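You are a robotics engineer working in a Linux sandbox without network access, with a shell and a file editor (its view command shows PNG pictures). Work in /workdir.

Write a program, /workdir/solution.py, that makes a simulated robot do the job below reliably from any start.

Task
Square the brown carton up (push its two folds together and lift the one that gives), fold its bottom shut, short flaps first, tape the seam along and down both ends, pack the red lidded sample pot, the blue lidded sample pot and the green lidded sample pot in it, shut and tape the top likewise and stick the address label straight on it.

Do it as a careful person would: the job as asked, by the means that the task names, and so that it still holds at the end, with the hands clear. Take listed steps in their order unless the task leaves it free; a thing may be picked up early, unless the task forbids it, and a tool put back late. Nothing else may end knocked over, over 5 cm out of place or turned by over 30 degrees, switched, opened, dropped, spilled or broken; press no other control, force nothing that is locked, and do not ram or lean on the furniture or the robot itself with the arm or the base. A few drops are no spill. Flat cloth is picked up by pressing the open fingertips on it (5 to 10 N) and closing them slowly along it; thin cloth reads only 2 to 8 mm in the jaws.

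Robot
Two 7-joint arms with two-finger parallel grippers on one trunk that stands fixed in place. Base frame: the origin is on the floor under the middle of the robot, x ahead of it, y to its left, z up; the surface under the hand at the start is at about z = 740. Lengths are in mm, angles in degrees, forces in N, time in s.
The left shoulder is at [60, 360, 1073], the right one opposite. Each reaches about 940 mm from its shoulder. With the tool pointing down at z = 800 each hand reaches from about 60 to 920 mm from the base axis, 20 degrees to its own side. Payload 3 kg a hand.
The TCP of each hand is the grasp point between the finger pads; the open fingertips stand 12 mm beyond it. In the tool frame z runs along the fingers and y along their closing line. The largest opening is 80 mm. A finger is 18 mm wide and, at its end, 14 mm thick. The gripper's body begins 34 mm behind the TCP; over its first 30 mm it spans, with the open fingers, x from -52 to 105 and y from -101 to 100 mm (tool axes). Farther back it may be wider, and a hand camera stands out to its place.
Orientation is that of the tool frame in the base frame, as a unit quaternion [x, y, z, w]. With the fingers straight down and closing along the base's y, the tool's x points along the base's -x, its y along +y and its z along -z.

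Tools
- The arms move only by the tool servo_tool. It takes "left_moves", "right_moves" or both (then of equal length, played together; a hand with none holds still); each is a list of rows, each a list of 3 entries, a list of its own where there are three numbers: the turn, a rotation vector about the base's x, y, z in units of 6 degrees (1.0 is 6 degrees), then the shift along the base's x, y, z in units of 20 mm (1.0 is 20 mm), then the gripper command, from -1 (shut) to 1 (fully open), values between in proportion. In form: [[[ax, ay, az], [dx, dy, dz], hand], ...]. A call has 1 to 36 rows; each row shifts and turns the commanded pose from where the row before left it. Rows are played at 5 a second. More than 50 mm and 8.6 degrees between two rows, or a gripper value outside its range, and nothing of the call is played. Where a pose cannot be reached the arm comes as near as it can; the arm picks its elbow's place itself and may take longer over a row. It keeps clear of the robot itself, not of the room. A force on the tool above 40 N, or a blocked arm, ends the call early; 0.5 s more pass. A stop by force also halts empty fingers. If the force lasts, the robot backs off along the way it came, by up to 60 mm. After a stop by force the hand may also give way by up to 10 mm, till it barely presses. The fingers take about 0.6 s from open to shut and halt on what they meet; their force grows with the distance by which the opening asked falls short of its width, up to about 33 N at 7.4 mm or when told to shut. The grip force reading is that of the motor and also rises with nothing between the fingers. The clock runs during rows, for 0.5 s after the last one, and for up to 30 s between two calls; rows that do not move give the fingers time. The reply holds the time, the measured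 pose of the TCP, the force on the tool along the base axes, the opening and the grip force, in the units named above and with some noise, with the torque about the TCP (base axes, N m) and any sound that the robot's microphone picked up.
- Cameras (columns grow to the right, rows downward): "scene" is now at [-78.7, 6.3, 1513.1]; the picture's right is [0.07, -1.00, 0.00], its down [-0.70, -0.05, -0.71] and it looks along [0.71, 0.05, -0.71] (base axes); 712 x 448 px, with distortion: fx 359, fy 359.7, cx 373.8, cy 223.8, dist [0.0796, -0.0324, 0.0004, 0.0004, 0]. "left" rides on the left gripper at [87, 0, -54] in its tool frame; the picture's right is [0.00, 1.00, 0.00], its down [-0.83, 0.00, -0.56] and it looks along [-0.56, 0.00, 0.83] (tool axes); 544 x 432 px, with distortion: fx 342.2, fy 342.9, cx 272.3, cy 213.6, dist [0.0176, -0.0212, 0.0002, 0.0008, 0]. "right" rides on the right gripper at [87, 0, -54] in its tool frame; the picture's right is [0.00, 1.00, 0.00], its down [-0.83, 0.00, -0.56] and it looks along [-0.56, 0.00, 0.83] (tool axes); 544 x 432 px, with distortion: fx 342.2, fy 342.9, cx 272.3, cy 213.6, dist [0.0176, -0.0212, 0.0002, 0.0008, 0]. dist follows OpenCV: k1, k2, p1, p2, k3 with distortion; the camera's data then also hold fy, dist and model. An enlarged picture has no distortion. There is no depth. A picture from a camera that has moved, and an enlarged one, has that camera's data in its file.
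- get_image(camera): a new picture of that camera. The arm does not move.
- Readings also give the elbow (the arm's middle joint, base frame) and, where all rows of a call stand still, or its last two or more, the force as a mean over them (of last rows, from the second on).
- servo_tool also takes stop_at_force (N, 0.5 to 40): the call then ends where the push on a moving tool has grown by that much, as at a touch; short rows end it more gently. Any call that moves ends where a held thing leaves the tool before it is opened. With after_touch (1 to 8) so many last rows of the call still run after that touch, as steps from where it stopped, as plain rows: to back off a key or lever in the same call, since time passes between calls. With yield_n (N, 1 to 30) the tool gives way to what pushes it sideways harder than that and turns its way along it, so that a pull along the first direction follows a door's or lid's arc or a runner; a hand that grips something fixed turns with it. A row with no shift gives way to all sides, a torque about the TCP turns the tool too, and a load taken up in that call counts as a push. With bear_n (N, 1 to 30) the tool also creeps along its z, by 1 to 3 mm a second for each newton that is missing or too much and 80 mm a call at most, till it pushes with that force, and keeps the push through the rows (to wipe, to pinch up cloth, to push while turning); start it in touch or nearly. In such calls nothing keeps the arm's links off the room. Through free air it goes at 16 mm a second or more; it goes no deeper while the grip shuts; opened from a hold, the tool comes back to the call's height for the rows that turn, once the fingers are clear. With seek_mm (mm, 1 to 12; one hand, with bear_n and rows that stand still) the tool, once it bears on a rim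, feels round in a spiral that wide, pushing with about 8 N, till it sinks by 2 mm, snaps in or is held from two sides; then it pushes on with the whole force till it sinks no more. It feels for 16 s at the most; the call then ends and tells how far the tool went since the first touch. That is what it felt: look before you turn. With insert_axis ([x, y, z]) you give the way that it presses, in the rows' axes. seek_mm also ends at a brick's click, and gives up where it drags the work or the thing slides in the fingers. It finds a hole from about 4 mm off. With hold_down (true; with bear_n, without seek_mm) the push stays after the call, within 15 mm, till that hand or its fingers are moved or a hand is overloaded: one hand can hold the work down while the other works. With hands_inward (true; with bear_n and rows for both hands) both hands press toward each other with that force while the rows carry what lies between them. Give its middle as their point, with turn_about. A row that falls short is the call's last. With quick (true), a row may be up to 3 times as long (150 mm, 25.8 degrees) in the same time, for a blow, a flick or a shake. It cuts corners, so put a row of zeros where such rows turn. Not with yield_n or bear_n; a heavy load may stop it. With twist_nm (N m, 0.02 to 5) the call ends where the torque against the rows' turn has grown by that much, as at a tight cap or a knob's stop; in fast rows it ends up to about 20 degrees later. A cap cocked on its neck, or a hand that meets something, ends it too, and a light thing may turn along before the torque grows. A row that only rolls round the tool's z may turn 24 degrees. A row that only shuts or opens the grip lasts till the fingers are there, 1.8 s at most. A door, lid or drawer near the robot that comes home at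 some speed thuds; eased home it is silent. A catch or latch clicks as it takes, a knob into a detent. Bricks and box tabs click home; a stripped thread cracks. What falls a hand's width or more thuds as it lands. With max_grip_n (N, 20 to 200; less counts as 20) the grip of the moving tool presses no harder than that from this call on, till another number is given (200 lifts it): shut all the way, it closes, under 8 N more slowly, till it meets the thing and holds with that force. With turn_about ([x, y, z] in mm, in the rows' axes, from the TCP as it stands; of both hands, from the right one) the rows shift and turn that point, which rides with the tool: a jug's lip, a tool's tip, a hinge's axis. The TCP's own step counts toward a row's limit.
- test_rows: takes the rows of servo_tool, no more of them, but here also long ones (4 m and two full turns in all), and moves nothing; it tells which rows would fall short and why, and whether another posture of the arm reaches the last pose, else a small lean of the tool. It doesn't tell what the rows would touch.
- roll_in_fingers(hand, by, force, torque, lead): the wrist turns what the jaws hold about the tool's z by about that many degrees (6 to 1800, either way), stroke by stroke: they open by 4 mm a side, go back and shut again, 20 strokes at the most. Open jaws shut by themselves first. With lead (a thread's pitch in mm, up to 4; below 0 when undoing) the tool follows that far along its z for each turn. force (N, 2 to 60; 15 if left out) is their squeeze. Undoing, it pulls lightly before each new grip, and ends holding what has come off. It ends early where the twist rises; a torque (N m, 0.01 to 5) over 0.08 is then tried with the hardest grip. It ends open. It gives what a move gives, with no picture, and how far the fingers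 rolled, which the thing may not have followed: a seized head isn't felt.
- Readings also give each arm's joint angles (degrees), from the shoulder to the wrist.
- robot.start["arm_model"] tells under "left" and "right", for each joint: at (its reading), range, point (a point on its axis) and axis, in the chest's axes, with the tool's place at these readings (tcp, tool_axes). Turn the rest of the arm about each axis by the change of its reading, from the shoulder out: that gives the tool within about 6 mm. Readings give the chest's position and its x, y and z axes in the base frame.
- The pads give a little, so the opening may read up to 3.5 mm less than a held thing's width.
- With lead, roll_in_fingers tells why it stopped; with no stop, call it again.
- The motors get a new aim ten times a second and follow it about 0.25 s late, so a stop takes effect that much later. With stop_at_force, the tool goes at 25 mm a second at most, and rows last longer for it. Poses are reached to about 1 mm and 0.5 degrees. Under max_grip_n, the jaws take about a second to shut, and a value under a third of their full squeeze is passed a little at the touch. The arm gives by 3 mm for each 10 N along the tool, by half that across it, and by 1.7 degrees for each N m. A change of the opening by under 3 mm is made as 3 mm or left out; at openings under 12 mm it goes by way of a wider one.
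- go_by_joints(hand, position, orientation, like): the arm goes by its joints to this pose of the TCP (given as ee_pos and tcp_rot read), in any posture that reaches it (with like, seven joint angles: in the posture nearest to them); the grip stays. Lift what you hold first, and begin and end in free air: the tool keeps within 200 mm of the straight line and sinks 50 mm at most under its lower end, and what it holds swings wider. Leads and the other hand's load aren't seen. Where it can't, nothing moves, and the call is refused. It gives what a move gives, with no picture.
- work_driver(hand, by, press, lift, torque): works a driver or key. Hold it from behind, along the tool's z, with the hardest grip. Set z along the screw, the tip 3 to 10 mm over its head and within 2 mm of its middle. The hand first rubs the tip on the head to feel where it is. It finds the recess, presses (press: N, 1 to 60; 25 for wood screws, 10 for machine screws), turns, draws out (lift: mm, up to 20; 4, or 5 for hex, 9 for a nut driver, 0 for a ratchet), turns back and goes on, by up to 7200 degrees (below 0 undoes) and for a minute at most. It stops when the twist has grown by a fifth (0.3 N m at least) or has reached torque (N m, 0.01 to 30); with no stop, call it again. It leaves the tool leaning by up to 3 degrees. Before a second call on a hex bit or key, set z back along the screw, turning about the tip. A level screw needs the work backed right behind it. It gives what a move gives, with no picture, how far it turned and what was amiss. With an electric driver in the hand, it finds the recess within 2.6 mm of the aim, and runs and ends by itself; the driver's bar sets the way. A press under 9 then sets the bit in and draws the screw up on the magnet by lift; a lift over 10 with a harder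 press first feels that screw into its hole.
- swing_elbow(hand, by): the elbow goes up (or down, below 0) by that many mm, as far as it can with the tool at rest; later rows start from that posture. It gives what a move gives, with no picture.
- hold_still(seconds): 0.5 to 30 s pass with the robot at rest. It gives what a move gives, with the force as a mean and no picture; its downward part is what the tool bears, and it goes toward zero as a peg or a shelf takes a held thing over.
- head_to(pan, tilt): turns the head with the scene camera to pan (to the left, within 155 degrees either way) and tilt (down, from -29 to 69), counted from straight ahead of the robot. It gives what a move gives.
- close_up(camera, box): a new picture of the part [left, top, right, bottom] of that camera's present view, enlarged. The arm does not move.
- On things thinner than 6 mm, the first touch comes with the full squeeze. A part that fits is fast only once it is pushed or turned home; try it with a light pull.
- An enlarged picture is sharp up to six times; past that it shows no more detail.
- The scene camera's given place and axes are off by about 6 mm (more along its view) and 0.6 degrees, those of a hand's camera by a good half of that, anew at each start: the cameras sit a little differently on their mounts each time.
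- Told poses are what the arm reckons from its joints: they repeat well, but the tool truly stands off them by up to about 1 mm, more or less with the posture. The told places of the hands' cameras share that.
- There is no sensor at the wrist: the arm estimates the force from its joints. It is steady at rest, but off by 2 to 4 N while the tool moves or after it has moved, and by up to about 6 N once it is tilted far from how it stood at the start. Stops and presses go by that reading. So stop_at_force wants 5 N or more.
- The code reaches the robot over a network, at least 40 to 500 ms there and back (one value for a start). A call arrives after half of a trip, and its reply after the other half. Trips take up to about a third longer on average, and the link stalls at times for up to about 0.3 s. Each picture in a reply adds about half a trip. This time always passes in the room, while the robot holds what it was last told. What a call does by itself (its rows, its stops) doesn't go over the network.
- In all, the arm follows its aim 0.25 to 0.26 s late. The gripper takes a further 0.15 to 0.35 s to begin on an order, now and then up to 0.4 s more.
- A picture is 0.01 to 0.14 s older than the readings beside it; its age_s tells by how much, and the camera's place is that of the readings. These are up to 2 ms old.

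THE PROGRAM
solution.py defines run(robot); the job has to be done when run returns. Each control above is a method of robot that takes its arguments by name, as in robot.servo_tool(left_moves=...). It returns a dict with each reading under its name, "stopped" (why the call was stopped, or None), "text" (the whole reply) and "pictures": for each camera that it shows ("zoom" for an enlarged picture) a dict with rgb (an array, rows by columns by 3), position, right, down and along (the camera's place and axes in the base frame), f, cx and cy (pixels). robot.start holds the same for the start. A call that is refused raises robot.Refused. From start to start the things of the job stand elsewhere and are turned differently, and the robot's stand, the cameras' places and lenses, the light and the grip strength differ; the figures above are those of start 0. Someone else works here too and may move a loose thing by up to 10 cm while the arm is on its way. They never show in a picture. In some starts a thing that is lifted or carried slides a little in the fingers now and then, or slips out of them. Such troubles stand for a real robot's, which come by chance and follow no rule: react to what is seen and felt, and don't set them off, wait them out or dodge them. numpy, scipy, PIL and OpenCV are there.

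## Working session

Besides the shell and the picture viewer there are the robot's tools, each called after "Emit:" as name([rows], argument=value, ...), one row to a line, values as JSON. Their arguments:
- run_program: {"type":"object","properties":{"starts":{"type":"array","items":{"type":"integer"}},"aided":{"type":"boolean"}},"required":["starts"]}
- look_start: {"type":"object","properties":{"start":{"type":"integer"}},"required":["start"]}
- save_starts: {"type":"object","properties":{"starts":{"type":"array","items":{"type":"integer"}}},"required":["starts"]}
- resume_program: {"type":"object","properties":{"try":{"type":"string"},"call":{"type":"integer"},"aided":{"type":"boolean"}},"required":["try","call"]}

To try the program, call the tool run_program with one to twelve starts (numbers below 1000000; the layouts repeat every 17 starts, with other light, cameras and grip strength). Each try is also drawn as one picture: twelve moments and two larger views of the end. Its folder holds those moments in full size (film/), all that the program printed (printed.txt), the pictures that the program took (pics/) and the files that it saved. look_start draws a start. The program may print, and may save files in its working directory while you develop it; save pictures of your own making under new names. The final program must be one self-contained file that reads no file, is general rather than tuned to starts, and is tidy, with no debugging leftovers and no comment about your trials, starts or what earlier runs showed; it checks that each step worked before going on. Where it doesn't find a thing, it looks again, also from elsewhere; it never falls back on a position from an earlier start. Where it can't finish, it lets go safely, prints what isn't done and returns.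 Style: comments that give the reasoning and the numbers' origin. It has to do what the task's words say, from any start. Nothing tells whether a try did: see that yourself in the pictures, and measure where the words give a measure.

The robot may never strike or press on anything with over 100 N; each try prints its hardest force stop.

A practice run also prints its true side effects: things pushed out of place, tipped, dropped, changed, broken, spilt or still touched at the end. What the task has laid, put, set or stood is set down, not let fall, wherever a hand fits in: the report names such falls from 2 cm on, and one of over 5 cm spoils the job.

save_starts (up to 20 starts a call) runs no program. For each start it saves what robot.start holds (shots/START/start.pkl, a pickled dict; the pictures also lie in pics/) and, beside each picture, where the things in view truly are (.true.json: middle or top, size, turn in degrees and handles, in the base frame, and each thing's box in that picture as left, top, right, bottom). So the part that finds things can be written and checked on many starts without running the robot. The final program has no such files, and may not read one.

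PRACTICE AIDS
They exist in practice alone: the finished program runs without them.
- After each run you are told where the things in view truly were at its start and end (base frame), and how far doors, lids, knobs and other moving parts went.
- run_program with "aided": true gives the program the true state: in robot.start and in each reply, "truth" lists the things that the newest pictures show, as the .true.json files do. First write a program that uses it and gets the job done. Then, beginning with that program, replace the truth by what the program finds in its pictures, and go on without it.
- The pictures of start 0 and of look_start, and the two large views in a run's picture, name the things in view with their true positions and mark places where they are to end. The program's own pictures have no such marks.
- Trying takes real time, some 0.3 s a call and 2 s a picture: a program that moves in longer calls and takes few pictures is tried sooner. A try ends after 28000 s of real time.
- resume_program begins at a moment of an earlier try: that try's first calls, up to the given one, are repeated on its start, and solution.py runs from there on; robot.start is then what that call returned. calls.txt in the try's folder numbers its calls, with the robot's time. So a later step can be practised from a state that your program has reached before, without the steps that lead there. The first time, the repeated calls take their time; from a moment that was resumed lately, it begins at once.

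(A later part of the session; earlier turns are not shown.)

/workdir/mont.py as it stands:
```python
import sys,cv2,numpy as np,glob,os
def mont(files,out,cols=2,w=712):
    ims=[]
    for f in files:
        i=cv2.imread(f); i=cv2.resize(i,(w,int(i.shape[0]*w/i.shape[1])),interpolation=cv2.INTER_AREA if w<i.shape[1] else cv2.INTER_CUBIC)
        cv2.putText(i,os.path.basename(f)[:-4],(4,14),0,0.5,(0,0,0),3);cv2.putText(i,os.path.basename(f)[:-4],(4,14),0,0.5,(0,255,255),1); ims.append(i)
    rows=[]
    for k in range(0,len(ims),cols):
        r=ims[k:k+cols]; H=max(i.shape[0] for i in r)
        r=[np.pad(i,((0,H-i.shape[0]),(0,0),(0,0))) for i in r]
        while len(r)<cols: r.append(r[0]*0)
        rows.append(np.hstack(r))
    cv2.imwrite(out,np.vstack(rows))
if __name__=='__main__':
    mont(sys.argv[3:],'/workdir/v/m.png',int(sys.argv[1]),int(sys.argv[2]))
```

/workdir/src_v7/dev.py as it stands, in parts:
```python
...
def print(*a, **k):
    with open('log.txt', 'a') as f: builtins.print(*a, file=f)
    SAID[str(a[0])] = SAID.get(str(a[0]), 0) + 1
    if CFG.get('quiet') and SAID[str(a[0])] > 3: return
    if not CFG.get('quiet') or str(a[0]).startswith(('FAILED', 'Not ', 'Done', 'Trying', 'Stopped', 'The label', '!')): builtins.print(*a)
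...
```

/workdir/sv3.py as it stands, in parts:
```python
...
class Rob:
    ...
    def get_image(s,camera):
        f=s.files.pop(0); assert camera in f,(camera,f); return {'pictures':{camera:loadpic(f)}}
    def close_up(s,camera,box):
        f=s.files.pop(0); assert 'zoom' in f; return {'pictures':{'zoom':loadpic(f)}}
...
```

View /workdir/v/m.png

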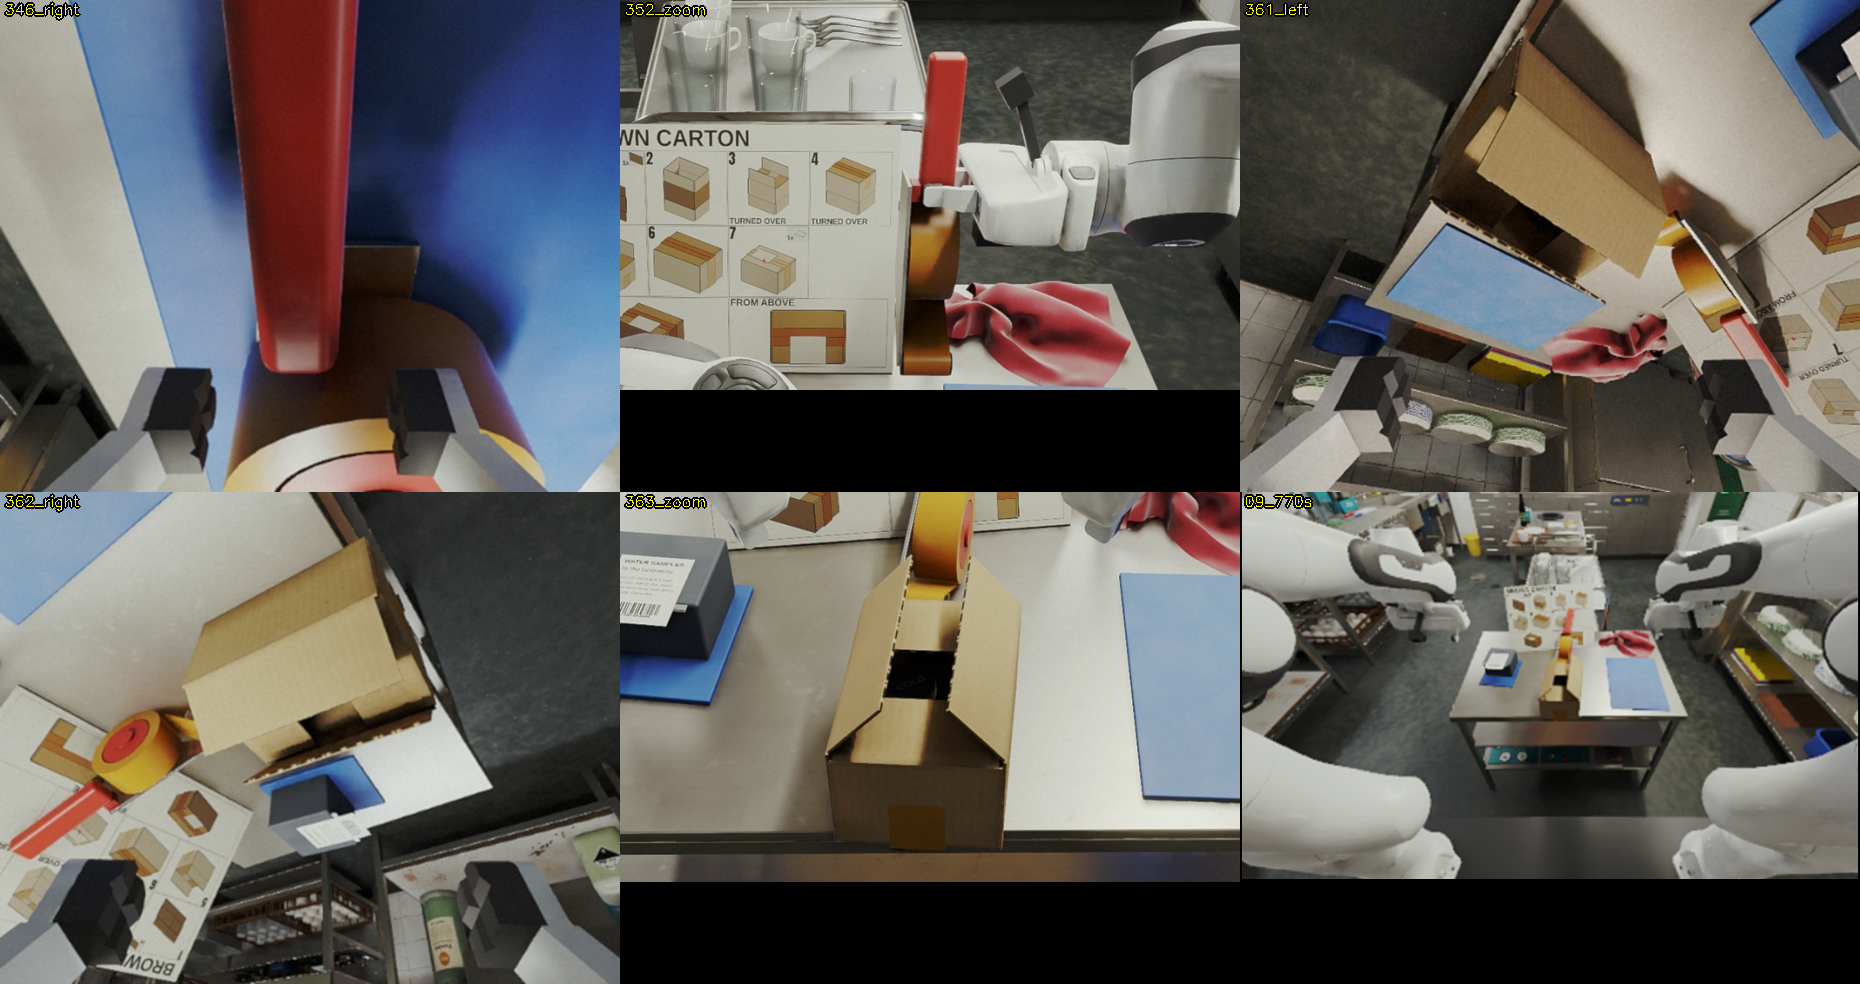

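```bash
cd /workdir && cat > solution.py <<'P'
def run(robot):
    print(robot.start['text'])
    robot.close_up(camera='scene', box=[280,60,520,300])
    robot.get_image(camera='right')
P
cat src/dev.py | head -120
```

```text
# ======================= development harness =======================
import pickle, os, json, traceback, copy, dataclasses
np.set_printoptions(precision=1, suppress=True, linewidth=200)
CFG = json.load(open('/workdir/cfg.json'))
import builtins, warnings
warnings.simplefilter('ignore'); SAID = {}
def print(*a, **k):
    with open('log.txt', 'a') as f: builtins.print(*a, file=f)
    SAID[str(a[0])] = SAID.get(str(a[0]), 0) + 1
    if CFG.get('quiet') and SAID[str(a[0])] > 3: return
    if not CFG.get('quiet') or str(a[0]).startswith(('FAILED', 'Not ', 'Done', 'Trying', 'Stopped', 'The label', '!')): builtins.print(*a)
ORDER = []
class Proxy:
    def __init__(s, robot, n):
        s.r, s.n, s.start, s.T, s.shots, s.Refused = robot, n, robot.start, {}, [], robot.Refused; s.last = robot.start
    def __getattr__(s, name):
        if name.startswith('__'): raise AttributeError(name)
        f = getattr(s.r, name)
        def call(**k):
            n = int(CFG.get('trace', 0)); keys = [a for a in k if a.endswith('_moves')]
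            if not n or name != 'servo_tool': return call1(**k)
            line = [x.lineno for x in traceback.extract_stack() if x.name not in ('move', 'both', 'call', 'nudge', 'roll', '_', '<lambda>')][-1]
            if not CFG.get('l0', 0) <= line <= CFG.get('l1', 1e9): return call1(**k)
            said = []
            for i in range(0, len(k[keys[0]]), n):
                r = call1(**{a: (v[i:i + n] if a in keys else v) for a, v in k.items()})
                ang = ''
                if CFG.get('pics'):
                    s.T = {}; s.close_up(camera='scene', box=[280, 130, 520, 280])
                    ang = ' '.join('%s=%.0f' % (''.join(w[0] for w in a.split()), x['now']) for a, x in sorted(s.T.items()) if 'now' in x and (abs(x['now']) > 2.5) and a != 'back wall') + ' ' + str([s.T.get('brown carton', {}).get(a) for a in ('centre', 'yaw', 'tilt')])
                print('    @%d.%d' % (line, i + n), *['%s%s F%s' % (h[0], np.round(r[h + '_ee_pos']).astype(int), np.round(r[h + '_force']).astype(int)) for h in SIDE], r['right_finger_gap'], ang, r['right_wrist_torque'][1], *[l[7:] for l in r['text'].split('\n') if l.startswith('heard:')])
                if JOB[0] and r is not None: said += [l for l in r['text'].split('\n') if l.startswith('heard:')]
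                if r['stopped'] or 'short by' in r['text']: break
            r = dict(r); r['text'] = '\n'.join([l for l in r['text'].split('\n') if not l.startswith('heard:')] + said)
            return r
        def call1(**k):
            r = f(**k); s.n += 1
            where = [(x.name, x.lineno) for x in traceback.extract_stack() if x.name not in ('move', 'both', 'call', 'call1', 'nudge', 'roll', '_', '<lambda>')][-1]
            if r.get('stopped') and not k.get('stop_at_force') == 6: print('! STOP', s.n, where, r['stopped'][:70], *[r[h + x] for h in SIDE for x in ('_ee_pos', '_force', '_wrist_torque', '_joint angles', '_elbow')])
            if 'short by' in r['text']: print('! SHORT', s.n, where, [l[-120:] for l in r['text'].split('\n') if 'short by' in l], r['left_joint angles'], r['right_joint angles'])
            if name == 'go_by_joints': print('   joints', k['hand'], s.last[k['hand'] + '_joint angles'], '->', r[k['hand'] + '_joint angles'], 'off', np.array(r[k['hand'] + '_ee_pos']) - k['position'], '%.1fs' % (r['time'] - s.last['time']), r['text'][:150].replace('\n', '|') if CFG.get('joints') else '')
            for l in r['text'].split('\n'):
                if l.startswith('heard:') and set(l[6:].replace(',', ' ').split()) - {'rip'}: print('!   heard' if 'thud' in l or 'crack' in l else '   heard', s.n, where, l[6:])
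            if 'left_force' in r:
                s.last = r
                for h in SIDE:
                    j = r[h + '_joint angles']
                    if CFG.get('jl') and h == 'left' and name in ('servo_tool', 'go_by_joints') and j != s.__dict__.get('jl') and ('left_moves' in k or 'like' in k): s.__dict__['jl'] = j; print('   J', where[1], np.round(j).astype(int).tolist())
                    if max(abs(j[0]), abs(j[2]), abs(j[4])) > 155 or abs(j[1]) > 93 or j[5] < -25 or not -200 < j[6] < 114: print('   near limit', where, h, j)
            if r.get('truth'):
                t = r['truth']; t = t['things'] if isinstance(t, dict) else t
                s.T.update({x['name'].replace('brown carton ', ''): x for x in t})
            for cam in r.get('pictures') or {}: s.shots.append(len(ORDER)); ORDER.append(cam); pickle.dump(ORDER, open('order.pkl', 'wb'))
            if 'left_force' in r:
                for h in SIDE: s.fmax[h] = max(s.fmax[h], np.linalg.norm(r[h + '_force']))
                if CFG.get('forces') and name == 'servo_tool' and CFG.get('l0', 0) <= where[1] <= CFG.get('l1', 1e9) and max(np.linalg.norm(r[h + '_force']) for h in SIDE) > CFG['forces']: print('    F', where, r['left_force'], r['right_force'], r['right_finger_gap'], np.round(r['right_ee_pos']), [l for l in r['text'].split('\n') if l.startswith('heard')], r['right_wrist_torque'], *([r['right_joint angles'], r['left_joint angles'], r['left_ee_pos'], r['left_wrist_torque']] if CFG.get('joints') else ()))
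                if CFG.get('shots') and name == 'servo_tool' and CFG.get('l0', 0) <= where[1] <= CFG.get('l1', 1e9):
                    c = JOB[0].eyes.scene.project(JOB[0].top_frame().point(CFG.get('sx', -110), 0, -10)); w = CFG['shots']
                    s.T = {}; s.close_up(camera='scene', box=[int(c[0] - w), int(c[1] - w * .75), int(c[0] + w), int(c[1] + w * .75)])
                    g = s.T.get('red tape gun')
                    if g: print('      gun', JOB[0].top_frame().local(vec(*g['centre'])), JOB[0].top_frame().local(vec(*g['handles'][0])), {k: v for k, v in g.items() if k not in ('centre', 'handles', 'name', 'box', 'size')})
            return r
        return call
def true_carton(T, guess):
    c = T['brown carton']
    if guess.rests_on == 'side':
        w = T.get('left wall') or T.get('right wall')
        yaw = c['yaw']
        if 'left wall' in T and 'right wall' in T:
            d = vec(*T['right wall']['centre']) - T['left wall']['centre']; yaw = np.degrees(np.arctan2(d[1], d[0]))
        return Carton(c['centre'][0], c['centre'][1], yaw, 'side', w['now'] if w else 180 - T['back wall']['now'])
    def pairs(a, b):
        out = [(vec(*T[a + ' %s flap' % e]['pivot']), vec(*T[b + ' %s flap' % e]['pivot'])) for e in ('top', 'bottom') if a + ' %s flap' % e in T and b + ' %s flap' % e in T]
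        wa = 'brown carton' if a == 'front' else a + ' wall'
        if wa in T and b + ' wall' in T: out.append((vec(*T[wa]['centre']), vec(*T[b + ' wall']['centre'])))
        return np.array(out).reshape(-1, 2, 3)
    L, W = pairs('left', 'right'), pairs('front', 'back')
    if guess.rests_on == 'end':
        m = (vec(*c['centre']) + T['back wall']['centre']) / 2 if 'back wall' in T else (vec(*T['left wall']['centre']) + T['right wall']['centre']) / 2
        ax = [T[k]['axis'] for k in T if k.startswith(('left ', 'right ')) and 'flap' in k][0]
        return Carton(m[0], m[1], nearest(np.degrees(np.arctan2(ax[1], ax[0])) - 90, 0, 180), 'end', **ALL_SHUT)
    m = np.concatenate([L, W]).mean((0, 1))
    ang = lambda d: np.degrees(np.arctan2(d[1], d[0]))
    yaw = nearest(ang((L[:, 1] - L[:, 0]).mean(0)), guess.yaw, 180) if len(L) else guess.yaw
    shear = nearest(ang((W[:, 1] - W[:, 0]).mean(0)) - yaw, 90, 180) if len(W) else guess.shear
    fl = [getattr(guess, n) for n in FLAPS]; R = rot(Z, yaw)
    for k, t in T.items():
        if 'flap' in k and t['pivot'][2] > 830:
            d = R.T @ (vec(*t['pivot']) - m)
            fl[(0 if d[0] > 0 else 1) if abs(d[0]) > abs(d[1]) else (2 if d[1] > 0 else 3)] = t['now']
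    return Carton(m[0], m[1], yaw, guess.rests_on, shear, *fl)
def true_of(t, T):
    try:
        if isinstance(t, Carton): return true_carton(T, t)
        if isinstance(t, Gun): g = T['red tape gun']; return Gun(*g['handles'][0][:2], g['yaw'])
        if isinstance(t, Pot): return replace(t, x=T[t.colour + ' lidded sample pot']['centre'][0], y=T[t.colour + ' lidded sample pot']['centre'][1])
        if isinstance(t, (Label, Feeder)): l = T['address label']; return replace(t, x=l['centre'][0], y=l['centre'][1], yaw=nearest(l['yaw'] + 90, t.yaw, 180))
    except Exception: return None
def show(t):
    if t is None: return 'None'
    names = ('x', 'y', 'yaw') + ((('shear',) + (FLAPS if t.rests_on in CREASE_Z else ())) if isinstance(t, Carton) else ())
    s = '%s %s' % (getattr(t, 'rests_on', getattr(t, 'name', 'held')), np.array([getattr(t, n) for n in names]))
    u = true_of(t, JOB[0].arms.robot.T)
    if u:
        e = np.array([getattr(t, n) - getattr(u, n) for n in names]); s += ' err %s' % e
        if abs(e[:4]).max() > 6 or abs(e).max() > 12: s += ' <<<'
    return ' '.join(s.split())
GUN = [0]; LOOKS = []; STAGE = ['']; JOB = [None]
def wrap(cls, name):
    def deco(f):
        old = getattr(cls, name); setattr(cls, name, lambda s, *a, **k: f(old, s, *a, **k))
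    return deco
def caller(): return [x.name for x in traceback.extract_stack() if x.name not in ('<lambda>', '_', 'caller', 'take')][-3:]
@wrap(Eyes, 'take')
def _(old, s, *a, **k):
    r = s.arms.robot; r.shots = []; who = caller()
    if not (who[-1] in ('look', 'survey') and LOOKS and LOOKS[-1]['n'] >= r.n - 1 and LOOKS[-1]['who'] == who): r.T = {}
    v = old(s, *a, **k)
    LOOKS.append(dict(kind=k.pop('kind', who[-1]), who=who, n=r.n, stage=STAGE[0], read={k: v for k, v in s.arms.read.items() if k not in ('pictures', 'truth', 'arm_model')}, shots=r.shots, T=copy.deepcopy(r.T), mounts=s.mounts.copy(), known=s.known.copy(), carton=JOB[0].carton and JOB[0].carton.__dict__, expected=JOB[0].expected and JOB[0].expected.__dict__))
```

Emit:
resume_program(try="147_start129", call=308)

```text
start 129: the program ran to its end; ended at 753 s after 2 calls; force stops 0; side effects: wc gun is still touched; wc carton back top is still touched; wc carton front top is still touched; picture: runs/148_start129/film.png
truly, at the start (base frame, mm): brown carton middle [675.0, 57.0, 742.0], turned -92.0 degrees; red lidded sample pot middle [587.0, -212.0, 770.0], turned -92.0 degrees; brown carton inside top [626.0, 59.0, 813.0], turned -92.0 degrees; blue lidded sample pot middle [667.0, -215.0, 770.0], turned -92.0 degrees; green lidded sample pot middle [746.0, -218.0, 770.0], turned -92.0 degrees; address label middle [757.0, 294.0, 823.0], turned -97.0 degrees; label feeder middle [790.0, 290.0, 785.0], turned -97.0 degrees; brown carton left bottom flap middle [589.0, 90.0, 748.0], turned to 0.0 degrees (shut 90.0, open 0.0); label board middle [774.0, 292.0, 744.0], turned -97.0 degrees; brown carton left wall middle [676.0, 87.0, 748.0], turned to 2.0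 degrees (shut 90.0, open 0.0); brown carton front bottom flap middle [584.0, 60.0, 742.0], turned to 0.0 degrees (shut 90.0, open 0.0); brown carton right bottom flap middle [583.0, -110.0, 744.0], turned to -0.0 degrees (shut 90.0, open 0.0); brown carton left top flap middle [764.0, 85.0, 748.0], turned to 0.0 degrees (shut 90.0, open 0.0); brown carton back bottom flap middle [580.0, -80.0, 751.0], turned to 0.0 degrees (shut 90.0, open 0.0); red tape gun middle [700.0, -341.0, 777.0], turned -2.0 degrees; sample board middle [708.0, -302.0, 744.0], turned -92.0 degrees
truly, at the end (base frame, mm): brown carton middle [601.0, -64.0, 797.0], turned 175.0 degrees; address label middle [757.0, 294.0, 823.0], turned -97.0 degrees; brown carton right top flap middle [538.0, 15.0, 849.0], turned to 90.0 degrees (shut 90.0, open 0.0); red tape gun middle [791.0, -8.0, 1015.0], turned 176.0 degrees; brown carton back top flap middle [604.0, 44.0, 853.0], turned to 90.3 degrees (shut 90.0, open 0.0); brown carton right wall middle [503.0, 16.0, 797.0], turned to 87.2 degrees (shut 90.0, open 0.0); brown carton front top flap middle [604.0, -28.0, 853.0], turned to 90.3 degrees (shut 90.0, open 0.0); brown carton back wall middle [607.0, 80.0, 797.0], turned to 92.8 degrees (shut 90.0, open 0.0); brown carton left top flap middle [670.0, 1.0, 849.0], turned to 90.0 degrees (shut 90.0, open 0.0); brown carton front bottom flap middle [604.0, -28.0, 742.0], turned to 90.0 degrees (shut 90.0, open 0.0); brown carton left bottom flap middle [670.0, 1.0, 745.0], turned to 89.7 degrees (shut 90.0, open 0.0); brown carton left wall middle [706.0, 0.0, 797.0], turned to 87.2 degrees (shut 90.0, open 0.0); carton leaflet middle [998.0, 73.0, 873.0], turned -91.0 degrees; sample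 board middle [708.0, -302.0, 744.0], turned -93.0 degrees; label feeder middle [790.0, 290.0, 785.0], turned -97.0 degrees; label board middle [774.0, 292.0, 744.0], turned -97.0 degrees
truly, parts that move: brown carton left bottom flap turns from 90 (shut) to 0 (open) degrees: 0 at the start, 0 to 172 on the way, 89.7 at the end; brown carton left wall turns from 90 (shut) to 0 (open) degrees: 2 at the start, 2 to 135 on the way, 87.2 at the end; brown carton front bottom flap turns from 90 (shut) to 0 (open) degrees: 0 at the start, -0.1 to 90.4 on the way, 90 at the end; brown carton right bottom flap turns from 90 (shut) to 0 (open) degrees: -0 at the start, -0 to 172 on the way, 89.7 at the end; brown carton left top flap turns from 90 (shut) to 0 (open) degrees: 0 at the start, -107.5 to 137.3 on the way, 90 at the end; brown carton back bottom flap turns from 90 (shut) to 0 (open) degrees: 0 at the start, 0 to 90.4 on the way, 90 at the end; brown carton right wall turns from 90 (shut) to 0 (open) degrees: 2 at the start, 2 to 135 on the way, 87.2 at the end; brown carton back wall turns from 90 (shut) to 0 (open) degrees: 178 at the start, 45 to 178 on the way, 92.8 at the end
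time: 752.1
left_ee_pos: [535.7, 14.8, 869.0]
left_tcp_rot: [0.053, 0.964, -0.014, 0.26]
left_force: [-3.4, 0.8, 18.7]
left_mean force: [-3.34, 0.74, 18.71]
left_wrist_torque: [0.26, -0.22, 0.12]
left_finger_gap: 50.0
left_gripper_force: 0.0
left_joint angles: [-2.0, 26.2, 36.6, 126.3, -86.3, 25.9, 100.3]
left_elbow: [260.8, 317.9, 1326.9]
right_ee_pos: [781.4, -6.0, 1056.0]
right_tcp_rot: [0.564, 0.433, 0.476, -0.518]
right_force: [1.1, -3.8, -0.5]
right_mean force: [1.2, -3.85, -0.6]
right_wrist_torque: [-0.42, 0.27, 0.14]
right_finger_gap: 21.8
right_gripper_force: 31.3
right_joint angles: [-0.7, 46.4, 21.6, 77.6, 87.3, 64.8, 66.0]
right_elbow: [342.1, -332.9, 1235.1]
left joints allow a turn about the tool's z of: [310.0, -10.0]
chest position: [-0.2, -0.0, 1072.9]
chest axes: [[1.0, 0.0, 0.0003], [0.0, 1.0, 0.0], [-0.0003, 0.0, 1.0]]
head pan, tilt: [0.0, 45.0]
```

Emit:
resume_program(try="147_start129", call=309)

```text
start 129: the program ran to its end; ended at 755 s after 2 calls; force stops 0; side effects: wc gun is still touched; wc carton back top is still touched; wc carton front top is still touched; picture: runs/149_start129/film.png
truly, at the start (base frame, mm): brown carton middle [675.0, 57.0, 742.0], turned -92.0 degrees; red lidded sample pot middle [587.0, -212.0, 770.0], turned -92.0 degrees; brown carton inside top [626.0, 59.0, 813.0], turned -92.0 degrees; blue lidded sample pot middle [667.0, -215.0, 770.0], turned -92.0 degrees; green lidded sample pot middle [746.0, -218.0, 770.0], turned -92.0 degrees; address label middle [757.0, 294.0, 823.0], turned -97.0 degrees; label feeder middle [790.0, 290.0, 785.0], turned -97.0 degrees; brown carton left bottom flap middle [589.0, 90.0, 748.0], turned to 0.0 degrees (shut 90.0, open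 0.0); label board middle [774.0, 292.0, 744.0], turned -97.0 degrees; brown carton left wall middle [676.0, 87.0, 748.0], turned to 2.0 degrees (shut 90.0, open 0.0); brown carton front bottom flap middle [584.0, 60.0, 742.0], turned to 0.0 degrees (shut 90.0, open 0.0); brown carton right bottom flap middle [583.0, -110.0, 744.0], turned to -0.0 degrees (shut 90.0, open 0.0); brown carton left top flap middle [764.0, 85.0, 748.0], turned to 0.0 degrees (shut 90.0, open 0.0); brown carton back bottom flap middle [580.0, -80.0, 751.0], turned to 0.0 degrees (shut 90.0, open 0.0); red tape gun middle [700.0, -341.0, 777.0], turned -2.0 degrees; sample board middle [708.0, -302.0, 744.0], turned -92.0 degrees
truly, at the end (base frame, mm): brown carton middle [601.0, -64.0, 797.0], turned 175.0 degrees; address label middle [757.0, 294.0, 823.0], turned -97.0 degrees; brown carton right top flap middle [538.0, 15.0, 849.0], turned to 90.0 degrees (shut 90.0, open 0.0); red tape gun middle [792.0, -8.0, 939.0], turned 177.0 degrees; brown carton back top flap middle [604.0, 44.0, 853.0], turned to 90.3 degrees (shut 90.0, open 0.0); brown carton right wall middle [503.0, 16.0, 797.0], turned to 87.2 degrees (shut 90.0, open 0.0); brown carton front top flap middle [604.0, -28.0, 853.0], turned to 90.3 degrees (shut 90.0, open 0.0); brown carton back wall middle [607.0, 80.0, 797.0], turned to 92.8 degrees (shut 90.0, open 0.0); brown carton left top flap middle [670.0, 1.0, 849.0], turned to 90.0 degrees (shut 90.0, open 0.0); brown carton left wall middle [706.0, 0.0, 797.0], turned to 87.2 degrees (shut 90.0, open 0.0); carton leaflet middle [998.0, 73.0, 873.0], turned -91.0 degrees; label feeder middle [790.0, 290.0, 785.0], turned -97.0 degrees; label board middle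 [774.0, 292.0, 744.0], turned -97.0 degrees; sample board middle [708.0, -302.0, 744.0], turned -93.0 degrees; wine red napkin middle [993.0, -306.0, 757.0], its own corners [[949.0, -198.0, 741.0], [1083.0, -252.0, 748.0], [1035.0, -420.0, 741.0], [879.0, -364.0, 741.0]], 38% lying open
truly, parts that move: brown carton left bottom flap turns from 90 (shut) to 0 (open) degrees: 0 at the start, 0 to 0 on the way, 0 at the end; brown carton left wall turns from 90 (shut) to 0 (open) degrees: 2 at the start, 2 to 87.2 on the way, 87.2 at the end; brown carton front bottom flap turns from 90 (shut) to 0 (open) degrees: 0 at the start, 0 to 0 on the way, 0 at the end; brown carton right bottom flap turns from 90 (shut) to 0 (open) degrees: -0 at the start, -0 to -0 on the way, -0 at the end; brown carton left top flap turns from 90 (shut) to 0 (open) degrees: 0 at the start, 0 to 90 on the way, 90 at the end; brown carton back bottom flap turns from 90 (shut) to 0 (open) degrees: 0 at the start, 0 to 0 on the way, 0 at the end; brown carton right top flap turns from 90 (shut) to 0 (open) degrees: 90 at the start, 90 to 90 on the way, 90 at the end; brown carton back top flap turns from 90 (shut) to 0 (open) degrees: 90.3 at the start, 90.3 to 90.3 on the way, 90.3 at the end
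time: 754.2
left_ee_pos: [535.7, 14.8, 869.0]
left_tcp_rot: [0.053, 0.964, -0.014, 0.26]
left_force: [-3.1, 0.6, 18.3]
left_wrist_torque: [0.25, -0.24, 0.13]
left_finger_gap: 50.0
left_gripper_force: 0.1
left_joint angles: [-2.0, 26.3, 36.6, 126.2, -86.3, 25.9, 100.3]
left_elbow: [260.9, 318.0, 1327.0]
right_ee_pos: [778.4, -5.8, 979.0]
right_tcp_rot: [0.548, 0.452, 0.499, -0.496]
right_force: [0.3, -3.4, 0.4]
right_wrist_torque: [-0.48, 0.2, 0.12]
right_finger_gap: 21.8
right_gripper_force: 30.9
right_joint angles: [-0.6, 53.0, 21.7, 77.2, 88.0, 64.6, 55.0]
right_elbow: [359.1, -333.1, 1202.1]
right joints allow a turn about the tool's z of: [60.0, -260.0]
chest position: [-0.2, -0.0, 1072.9]
chest axes: [[1.0, 0.0, 0.0003], [0.0, 1.0, 0.0], [-0.0003, 0.0, 1.0]]
head pan, tilt: [0.0, 45.0]
```

Emit:
resume_program(try="147_start129", call=310)

```text
start 129: the program ran to its end; ended at 758 s after 2 calls; force stops 0; side effects: wc gun is still touched; wc carton back top is still touched; wc carton front top is still touched; picture: runs/150_start129/film.png
truly, at the start (base frame, mm): brown carton middle [675.0, 57.0, 742.0], turned -92.0 degrees; red lidded sample pot middle [587.0, -212.0, 770.0], turned -92.0 degrees; brown carton inside top [626.0, 59.0, 813.0], turned -92.0 degrees; blue lidded sample pot middle [667.0, -215.0, 770.0], turned -92.0 degrees; green lidded sample pot middle [746.0, -218.0, 770.0], turned -92.0 degrees; address label middle [757.0, 294.0, 823.0], turned -97.0 degrees; label feeder middle [790.0, 290.0, 785.0], turned -97.0 degrees; brown carton left bottom flap middle [589.0, 90.0, 748.0], turned to 0.0 degrees (shut 90.0, open 0.0); label board middle [774.0, 292.0, 744.0], turned -97.0 degrees; brown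 carton left wall middle [676.0, 87.0, 748.0], turned to 2.0 degrees (shut 90.0, open 0.0); brown carton front bottom flap middle [584.0, 60.0, 742.0], turned to 0.0 degrees (shut 90.0, open 0.0); brown carton right bottom flap middle [583.0, -110.0, 744.0], turned to -0.0 degrees (shut 90.0, open 0.0); brown carton left top flap middle [764.0, 85.0, 748.0], turned to 0.0 degrees (shut 90.0, open 0.0); brown carton back bottom flap middle [580.0, -80.0, 751.0], turned to 0.0 degrees (shut 90.0, open 0.0); red tape gun middle [700.0, -341.0, 777.0], turned -2.0 degrees; sample board middle [708.0, -302.0, 744.0], turned -92.0 degrees
truly, at the end (base frame, mm): brown carton middle [601.0, -64.0, 797.0], turned 175.0 degrees; address label middle [757.0, 294.0, 823.0], turned -97.0 degrees; brown carton right top flap middle [538.0, 15.0, 849.0], turned to 90.0 degrees (shut 90.0, open 0.0); red tape gun middle [629.0, -191.0, 1006.0], turned 178.0 degrees; brown carton back top flap middle [604.0, 44.0, 853.0], turned to 90.3 degrees (shut 90.0, open 0.0); brown carton right wall middle [503.0, 16.0, 797.0], turned to 87.2 degrees (shut 90.0, open 0.0); brown carton front top flap middle [604.0, -28.0, 853.0], turned to 90.3 degrees (shut 90.0, open 0.0); brown carton back wall middle [607.0, 80.0, 797.0], turned to 92.8 degrees (shut 90.0, open 0.0); brown carton left top flap middle [670.0, 1.0, 849.0], turned to 90.0 degrees (shut 90.0, open 0.0); brown carton left wall middle [706.0, 0.0, 797.0], turned to 87.2 degrees (shut 90.0, open 0.0); sample board middle [708.0, -302.0, 744.0], turned -93.0 degrees; label feeder middle [790.0, 290.0, 785.0], turned -97.0 degrees; label board middle [774.0, 292.0, 744.0], turned -97.0 degrees
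truly, parts that move: brown carton left bottom flap turns from 90 (shut) to 0 (open) degrees: 0 at the start, 0 to 0 on the way, 0 at the end; brown carton left wall turns from 90 (shut) to 0 (open) degrees: 2 at the start, 2 to 87.2 on the way, 87.2 at the end; brown carton front bottom flap turns from 90 (shut) to 0 (open) degrees: 0 at the start, 0 to 0 on the way, 0 at the end; brown carton right bottom flap turns from 90 (shut) to 0 (open) degrees: -0 at the start, -0 to -0 on the way, -0 at the end; brown carton left top flap turns from 90 (shut) to 0 (open) degrees: 0 at the start, 0 to 90 on the way, 90 at the end; brown carton back bottom flap turns from 90 (shut) to 0 (open) degrees: 0 at the start, 0 to 0 on the way, 0 at the end; brown carton right top flap turns from 90 (shut) to 0 (open) degrees: 90 at the start, 90 to 90 on the way, 90 at the end; brown carton back top flap turns from 90 (shut) to 0 (open) degrees: 90.3 at the start, 90.3 to 90.3 on the way, 90.3 at the end
time: 756.9
left_ee_pos: [535.7, 14.8, 869.0]
left_tcp_rot: [0.053, 0.964, -0.014, 0.26]
left_force: [-2.2, -1.5, 18.0]
left_wrist_torque: [0.27, -0.25, 0.22]
left_finger_gap: 50.0
left_gripper_force: 0.1
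left_joint angles: [-2.0, 26.2, 36.6, 126.3, -86.3, 25.8, 100.3]
left_elbow: [260.9, 318.0, 1327.0]
right_ee_pos: [615.6, -189.4, 1047.2]
right_tcp_rot: [0.547, 0.454, 0.499, -0.495]
right_force: [-1.9, -2.9, -1.1]
right_wrist_torque: [-0.33, 0.36, -0.05]
right_finger_gap: 21.8
right_gripper_force: 30.9
right_joint angles: [-20.0, 16.9, 17.8, 123.2, 88.2, 84.0, 45.8]
right_elbow: [225.1, -394.1, 1353.1]
right joints allow a turn about the tool's z of: [70.0, -250.0]
chest position: [-0.2, -0.1, 1072.9]
chest axes: [[1.0, -0.0001, 0.0003], [0.0001, 1.0, 0.0001], [-0.0003, -0.0001, 1.0]]
head pan, tilt: [0.0, 45.0]
```

```bash
cd /workdir && grep -l "tape gun is not to be seen\|gun sits badly\|does not take on the far" runs/*/printed.txt | while read f; do echo "$f: $(grep -i "trying\|stopped" $f | cut -c1-130 | head -3 | tr '\n' '|')"; done | tail -30
```

```text
runs/075_start10/printed.txt: Trying again: the tape does not take on the far wall.|
runs/100_start18/printed.txt: ! STOP 141 ('inspect_gun', 1427) stopped in row 12 (right hand): the held thing left the tool; the comm [605.4, 55.9, 938.8] [-2.3|Trying again: stopped in row 12 (right hand): the held thing left the tool; the commanded pose is now the measured one.|Trying again: the tape gun is not to be seen.|
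runs/110_start29/printed.txt: Trying again: the tape does not take on the far wall.|Trying again: the tape does not take on the far wall.|
runs/110_start32/printed.txt: Trying again: the tape does not run along the seam from wall to wall in one piece.|Trying again: the tape does not run along the seam from wall to wall in one piece.|
runs/117_start36/printed.txt: Trying again: the tape does not take on the far wall.|Trying again: the tape does not take on the far wall.|
runs/118_start30/printed.txt: ! STOP 126 ('lay_strip', 1468) stopped in row 1 (right hand): the held thing left the tool; the comma [541.5, -19.0, 941.4] [-0.2,|Trying again: stopped in row 1 (right hand): the held thing left the tool; the commanded pose is now the measured one.|Trying again: the tape gun is not to be seen.|
runs/118_start38/printed.txt: Trying again: a pose was out of reach.|Trying again: the tape gun sits badly in the hand.|Trying again: the tape does not take on the far wall.|
runs/122_start62/printed.txt: Trying again: the tape does not take on the far wall.|Trying again: the tape does not take on the far wall.|Stopped, as the tape does not take on the far wall. Not done: shut and tape the top; lay the label on; press the label down; push |
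runs/125_start74/printed.txt: Trying again: stopped in row 6 (right hand): the held thing left the tool; the commanded pose is now the measured one.|Trying again: the tape gun is not to be seen.|Stopped, as the tape gun is not to be seen. Not done: shut and tape the bottom; turn the carton over; open the top flaps; pack the|
runs/131_start36/printed.txt: Trying again: let fall.|Trying again: let fall.|Trying again: let fall.|
runs/134_start87/printed.txt: Trying again: stopped in row 6 (right hand): the held thing left the tool; the commanded pose is now the measured one.|Trying again: the tape gun is not to be seen.|Stopped, as the tape gun is not to be seen. Not done: shut and tape the bottom; put the tape gun by; turn the carton over; open th|
runs/147_start129/printed.txt: Trying again: stopped in row 6 (right hand): the force on the tool passed its limit at 40 N (the readings are from after the stop)|Trying again: the tape gun is not to be seen.|Stopped, as the tape gun is not to be seen. Not done: shut and tape the top; lay the label on; press the label down; push the cart|
```

```bash
cd /workdir && cp solution_v7.py solution.py && ls runs | sed -n '/^13[01]_/p' | tr '\n' ' '; python3 -c "
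from mont import mont
import glob
fs=[]
for r in ('125_start74','134_start87','118_start30','100_start18'):
    f=sorted(glob.glob('runs/%s/film/*'%r)); fs+=[f[-1]]
    z=sorted(glob.glob('runs/%s/pics/*zoom.png'%r)); fs+=[z[-1]]
mont(fs,'v/m.png',4,480)"; ls *.py
```

```text
130_start36 131_start36 card.py
cev.py
cev2.py
data.py
dry.py
e.py
edge.py
endpics.py
ex.py
exp.py
exp_fall.py
exp_head.py
exp_old.py
exp_prev.py
fdata.py
fev.py
fev2.py
fev3.py
fg.py
fit.py
fit2.py
fit3.py
fit4.py
fit5.py
flapchk.py
ft.py
ft2.py
ftest.py
ftest2.py
kin.py
lay.py
lib.py
lk.py
lk2.py
mont.py
room.py
room2.py
s2.py
scan.py
solution.py
solution_v2.py
solution_v3.py
solution_v4.py
solution_v5.py
solution_v6.py
solution_v7.py
st.py
sub.py
sv.py
sv2.py
sv3.py
sv4.py
sv5.py
sv6.py
t1.py
t10.py
t11.py
t12.py
t2.py
t3.py
t4.py
t5.py
t6.py
t7.py
t8.py
t9.py
tails.py
tapeboth.py
tapechk.py
tapeneg.py
tik.py
vis.py
```

View /workdir/v/m.png

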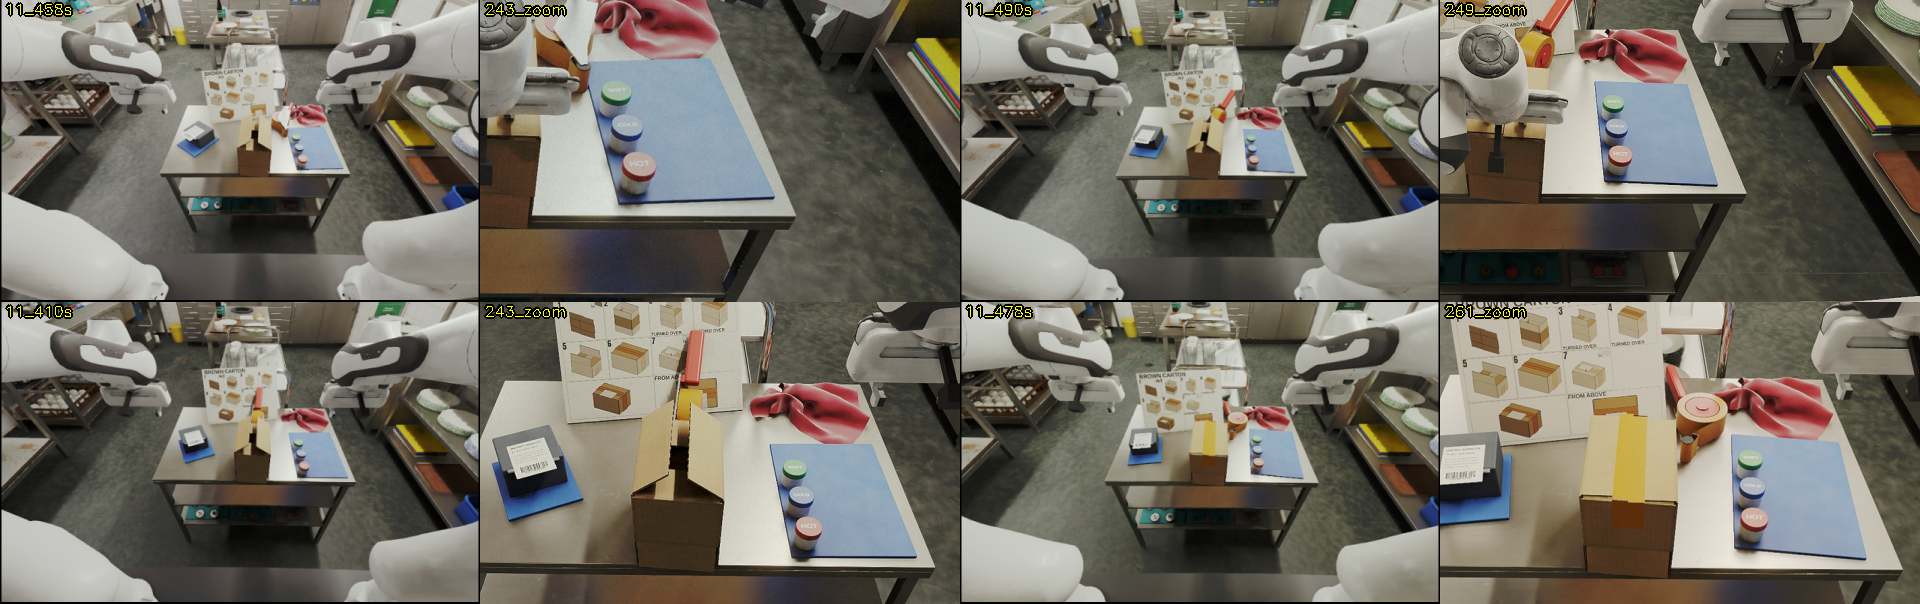

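```bash
cd /workdir && cmp solution.py runs/147_start131/solution.py && grep -n "go_by_joints" runs/147_start131/calls.txt | tr '\n' ';'; echo; grep -n -v "servo_tool$\|get_image$\|close_up$\|go_by_joints$" runs/147_start131/calls.txt; grep -n "go_by_joints" runs/147_start130/calls.txt | tr '\n' ';'; echo; grep -l "found no way" runs/*/printed.txt; grep -n "go_by_joints\|unwind" solution.py
```

```text
28:28 67.0 s go_by_joints;29:29 69.6 s go_by_joints;43:43 114.1 s go_by_joints;44:44 116.1 s go_by_joints;62:62 165.2 s go_by_joints;93:93 250.3 s go_by_joints;115:115 305.1 s go_by_joints;191:191 527.3 s go_by_joints;251:251 663.6 s go_by_joints;286:286 762.1 s go_by_joints;322:322 878.6 s go_by_joints;339:339 919.2 s go_by_joints;347:347 936.1 s go_by_joints;357:357 969.7 s go_by_joints;366:366 993.7 s go_by_joints;
1:1 1.3 s head_to
28:28 63.4 s go_by_joints;29:29 65.6 s go_by_joints;44:44 109.3 s go_by_joints;45:45 111.3 s go_by_joints;63:63 158.3 s go_by_joints;94:94 238.0 s go_by_joints;150:150 392.4 s go_by_joints;188:188 488.3 s go_by_joints;252:252 627.5 s go_by_joints;257:257 637.8 s go_by_joints;288:288 717.3 s go_by_joints;323:323 824.1 s go_by_joints;336:336 845.5 s go_by_joints;344:344 861.1 s go_by_joints;354:354 894.4 s go_by_joints;363:363 916.8 s go_by_joints;375:375 943.4 s go_by_joints;
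runs/122_start61/printed.txt
runs/125_start89/printed.txt
runs/147_start131/printed.txt
168:    def go_by_joints(self, hand, pose, like):
170:        reply = self.call('go_by_joints', hand=hand, position=pose.p.tolist(), like=list(like),
177:    def unwind(self, hand, limit):
182:            self.go_by_joints(hand, self.aim[hand], [0, 0, 0, joints[3], 0, 60, joints[6]])
930:                arms.go_by_joints(hand, PARK[hand], AT_REST)
932:            arms.unwind(hand, 30)
952:                    self.arms.unwind(hand, 40)
993:                    self.arms.go_by_joints(hand, shifted(last, 140 * Z), posture)
1741:        arms.go_by_joints('left', lay(8, 150), ELBOW_OUT)
```

```bash
cd /workdir && paste <(sed -n 112,195p runs/147_start131/calls.txt) <(sed -n 112,195p runs/147_start130/calls.txt) | column -t | awk '{print $1,$2,$4," | ",$6,$8}' | tr '\n' ';' | fold -w 220; echo; cat runs/122_start61/printed.txt runs/125_start89/printed.txt | cut -c1-160
```

```text
The tape lies within 1 mm of the seam.
Trying again: the tape gun is not in the hand.
The tape lies within 0 mm of the seam.
Trying again: it found no way there; nothing moved.
The label lies 0 degrees off the line of the carton.
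Done.
Trying again: it found no way there; nothing moved.
The tape lies within 1 mm of the seam.
The tape lies within 0 mm of the seam.
The label lies 0 degrees off the line of the carton.
Done.bash: column: command not found
```

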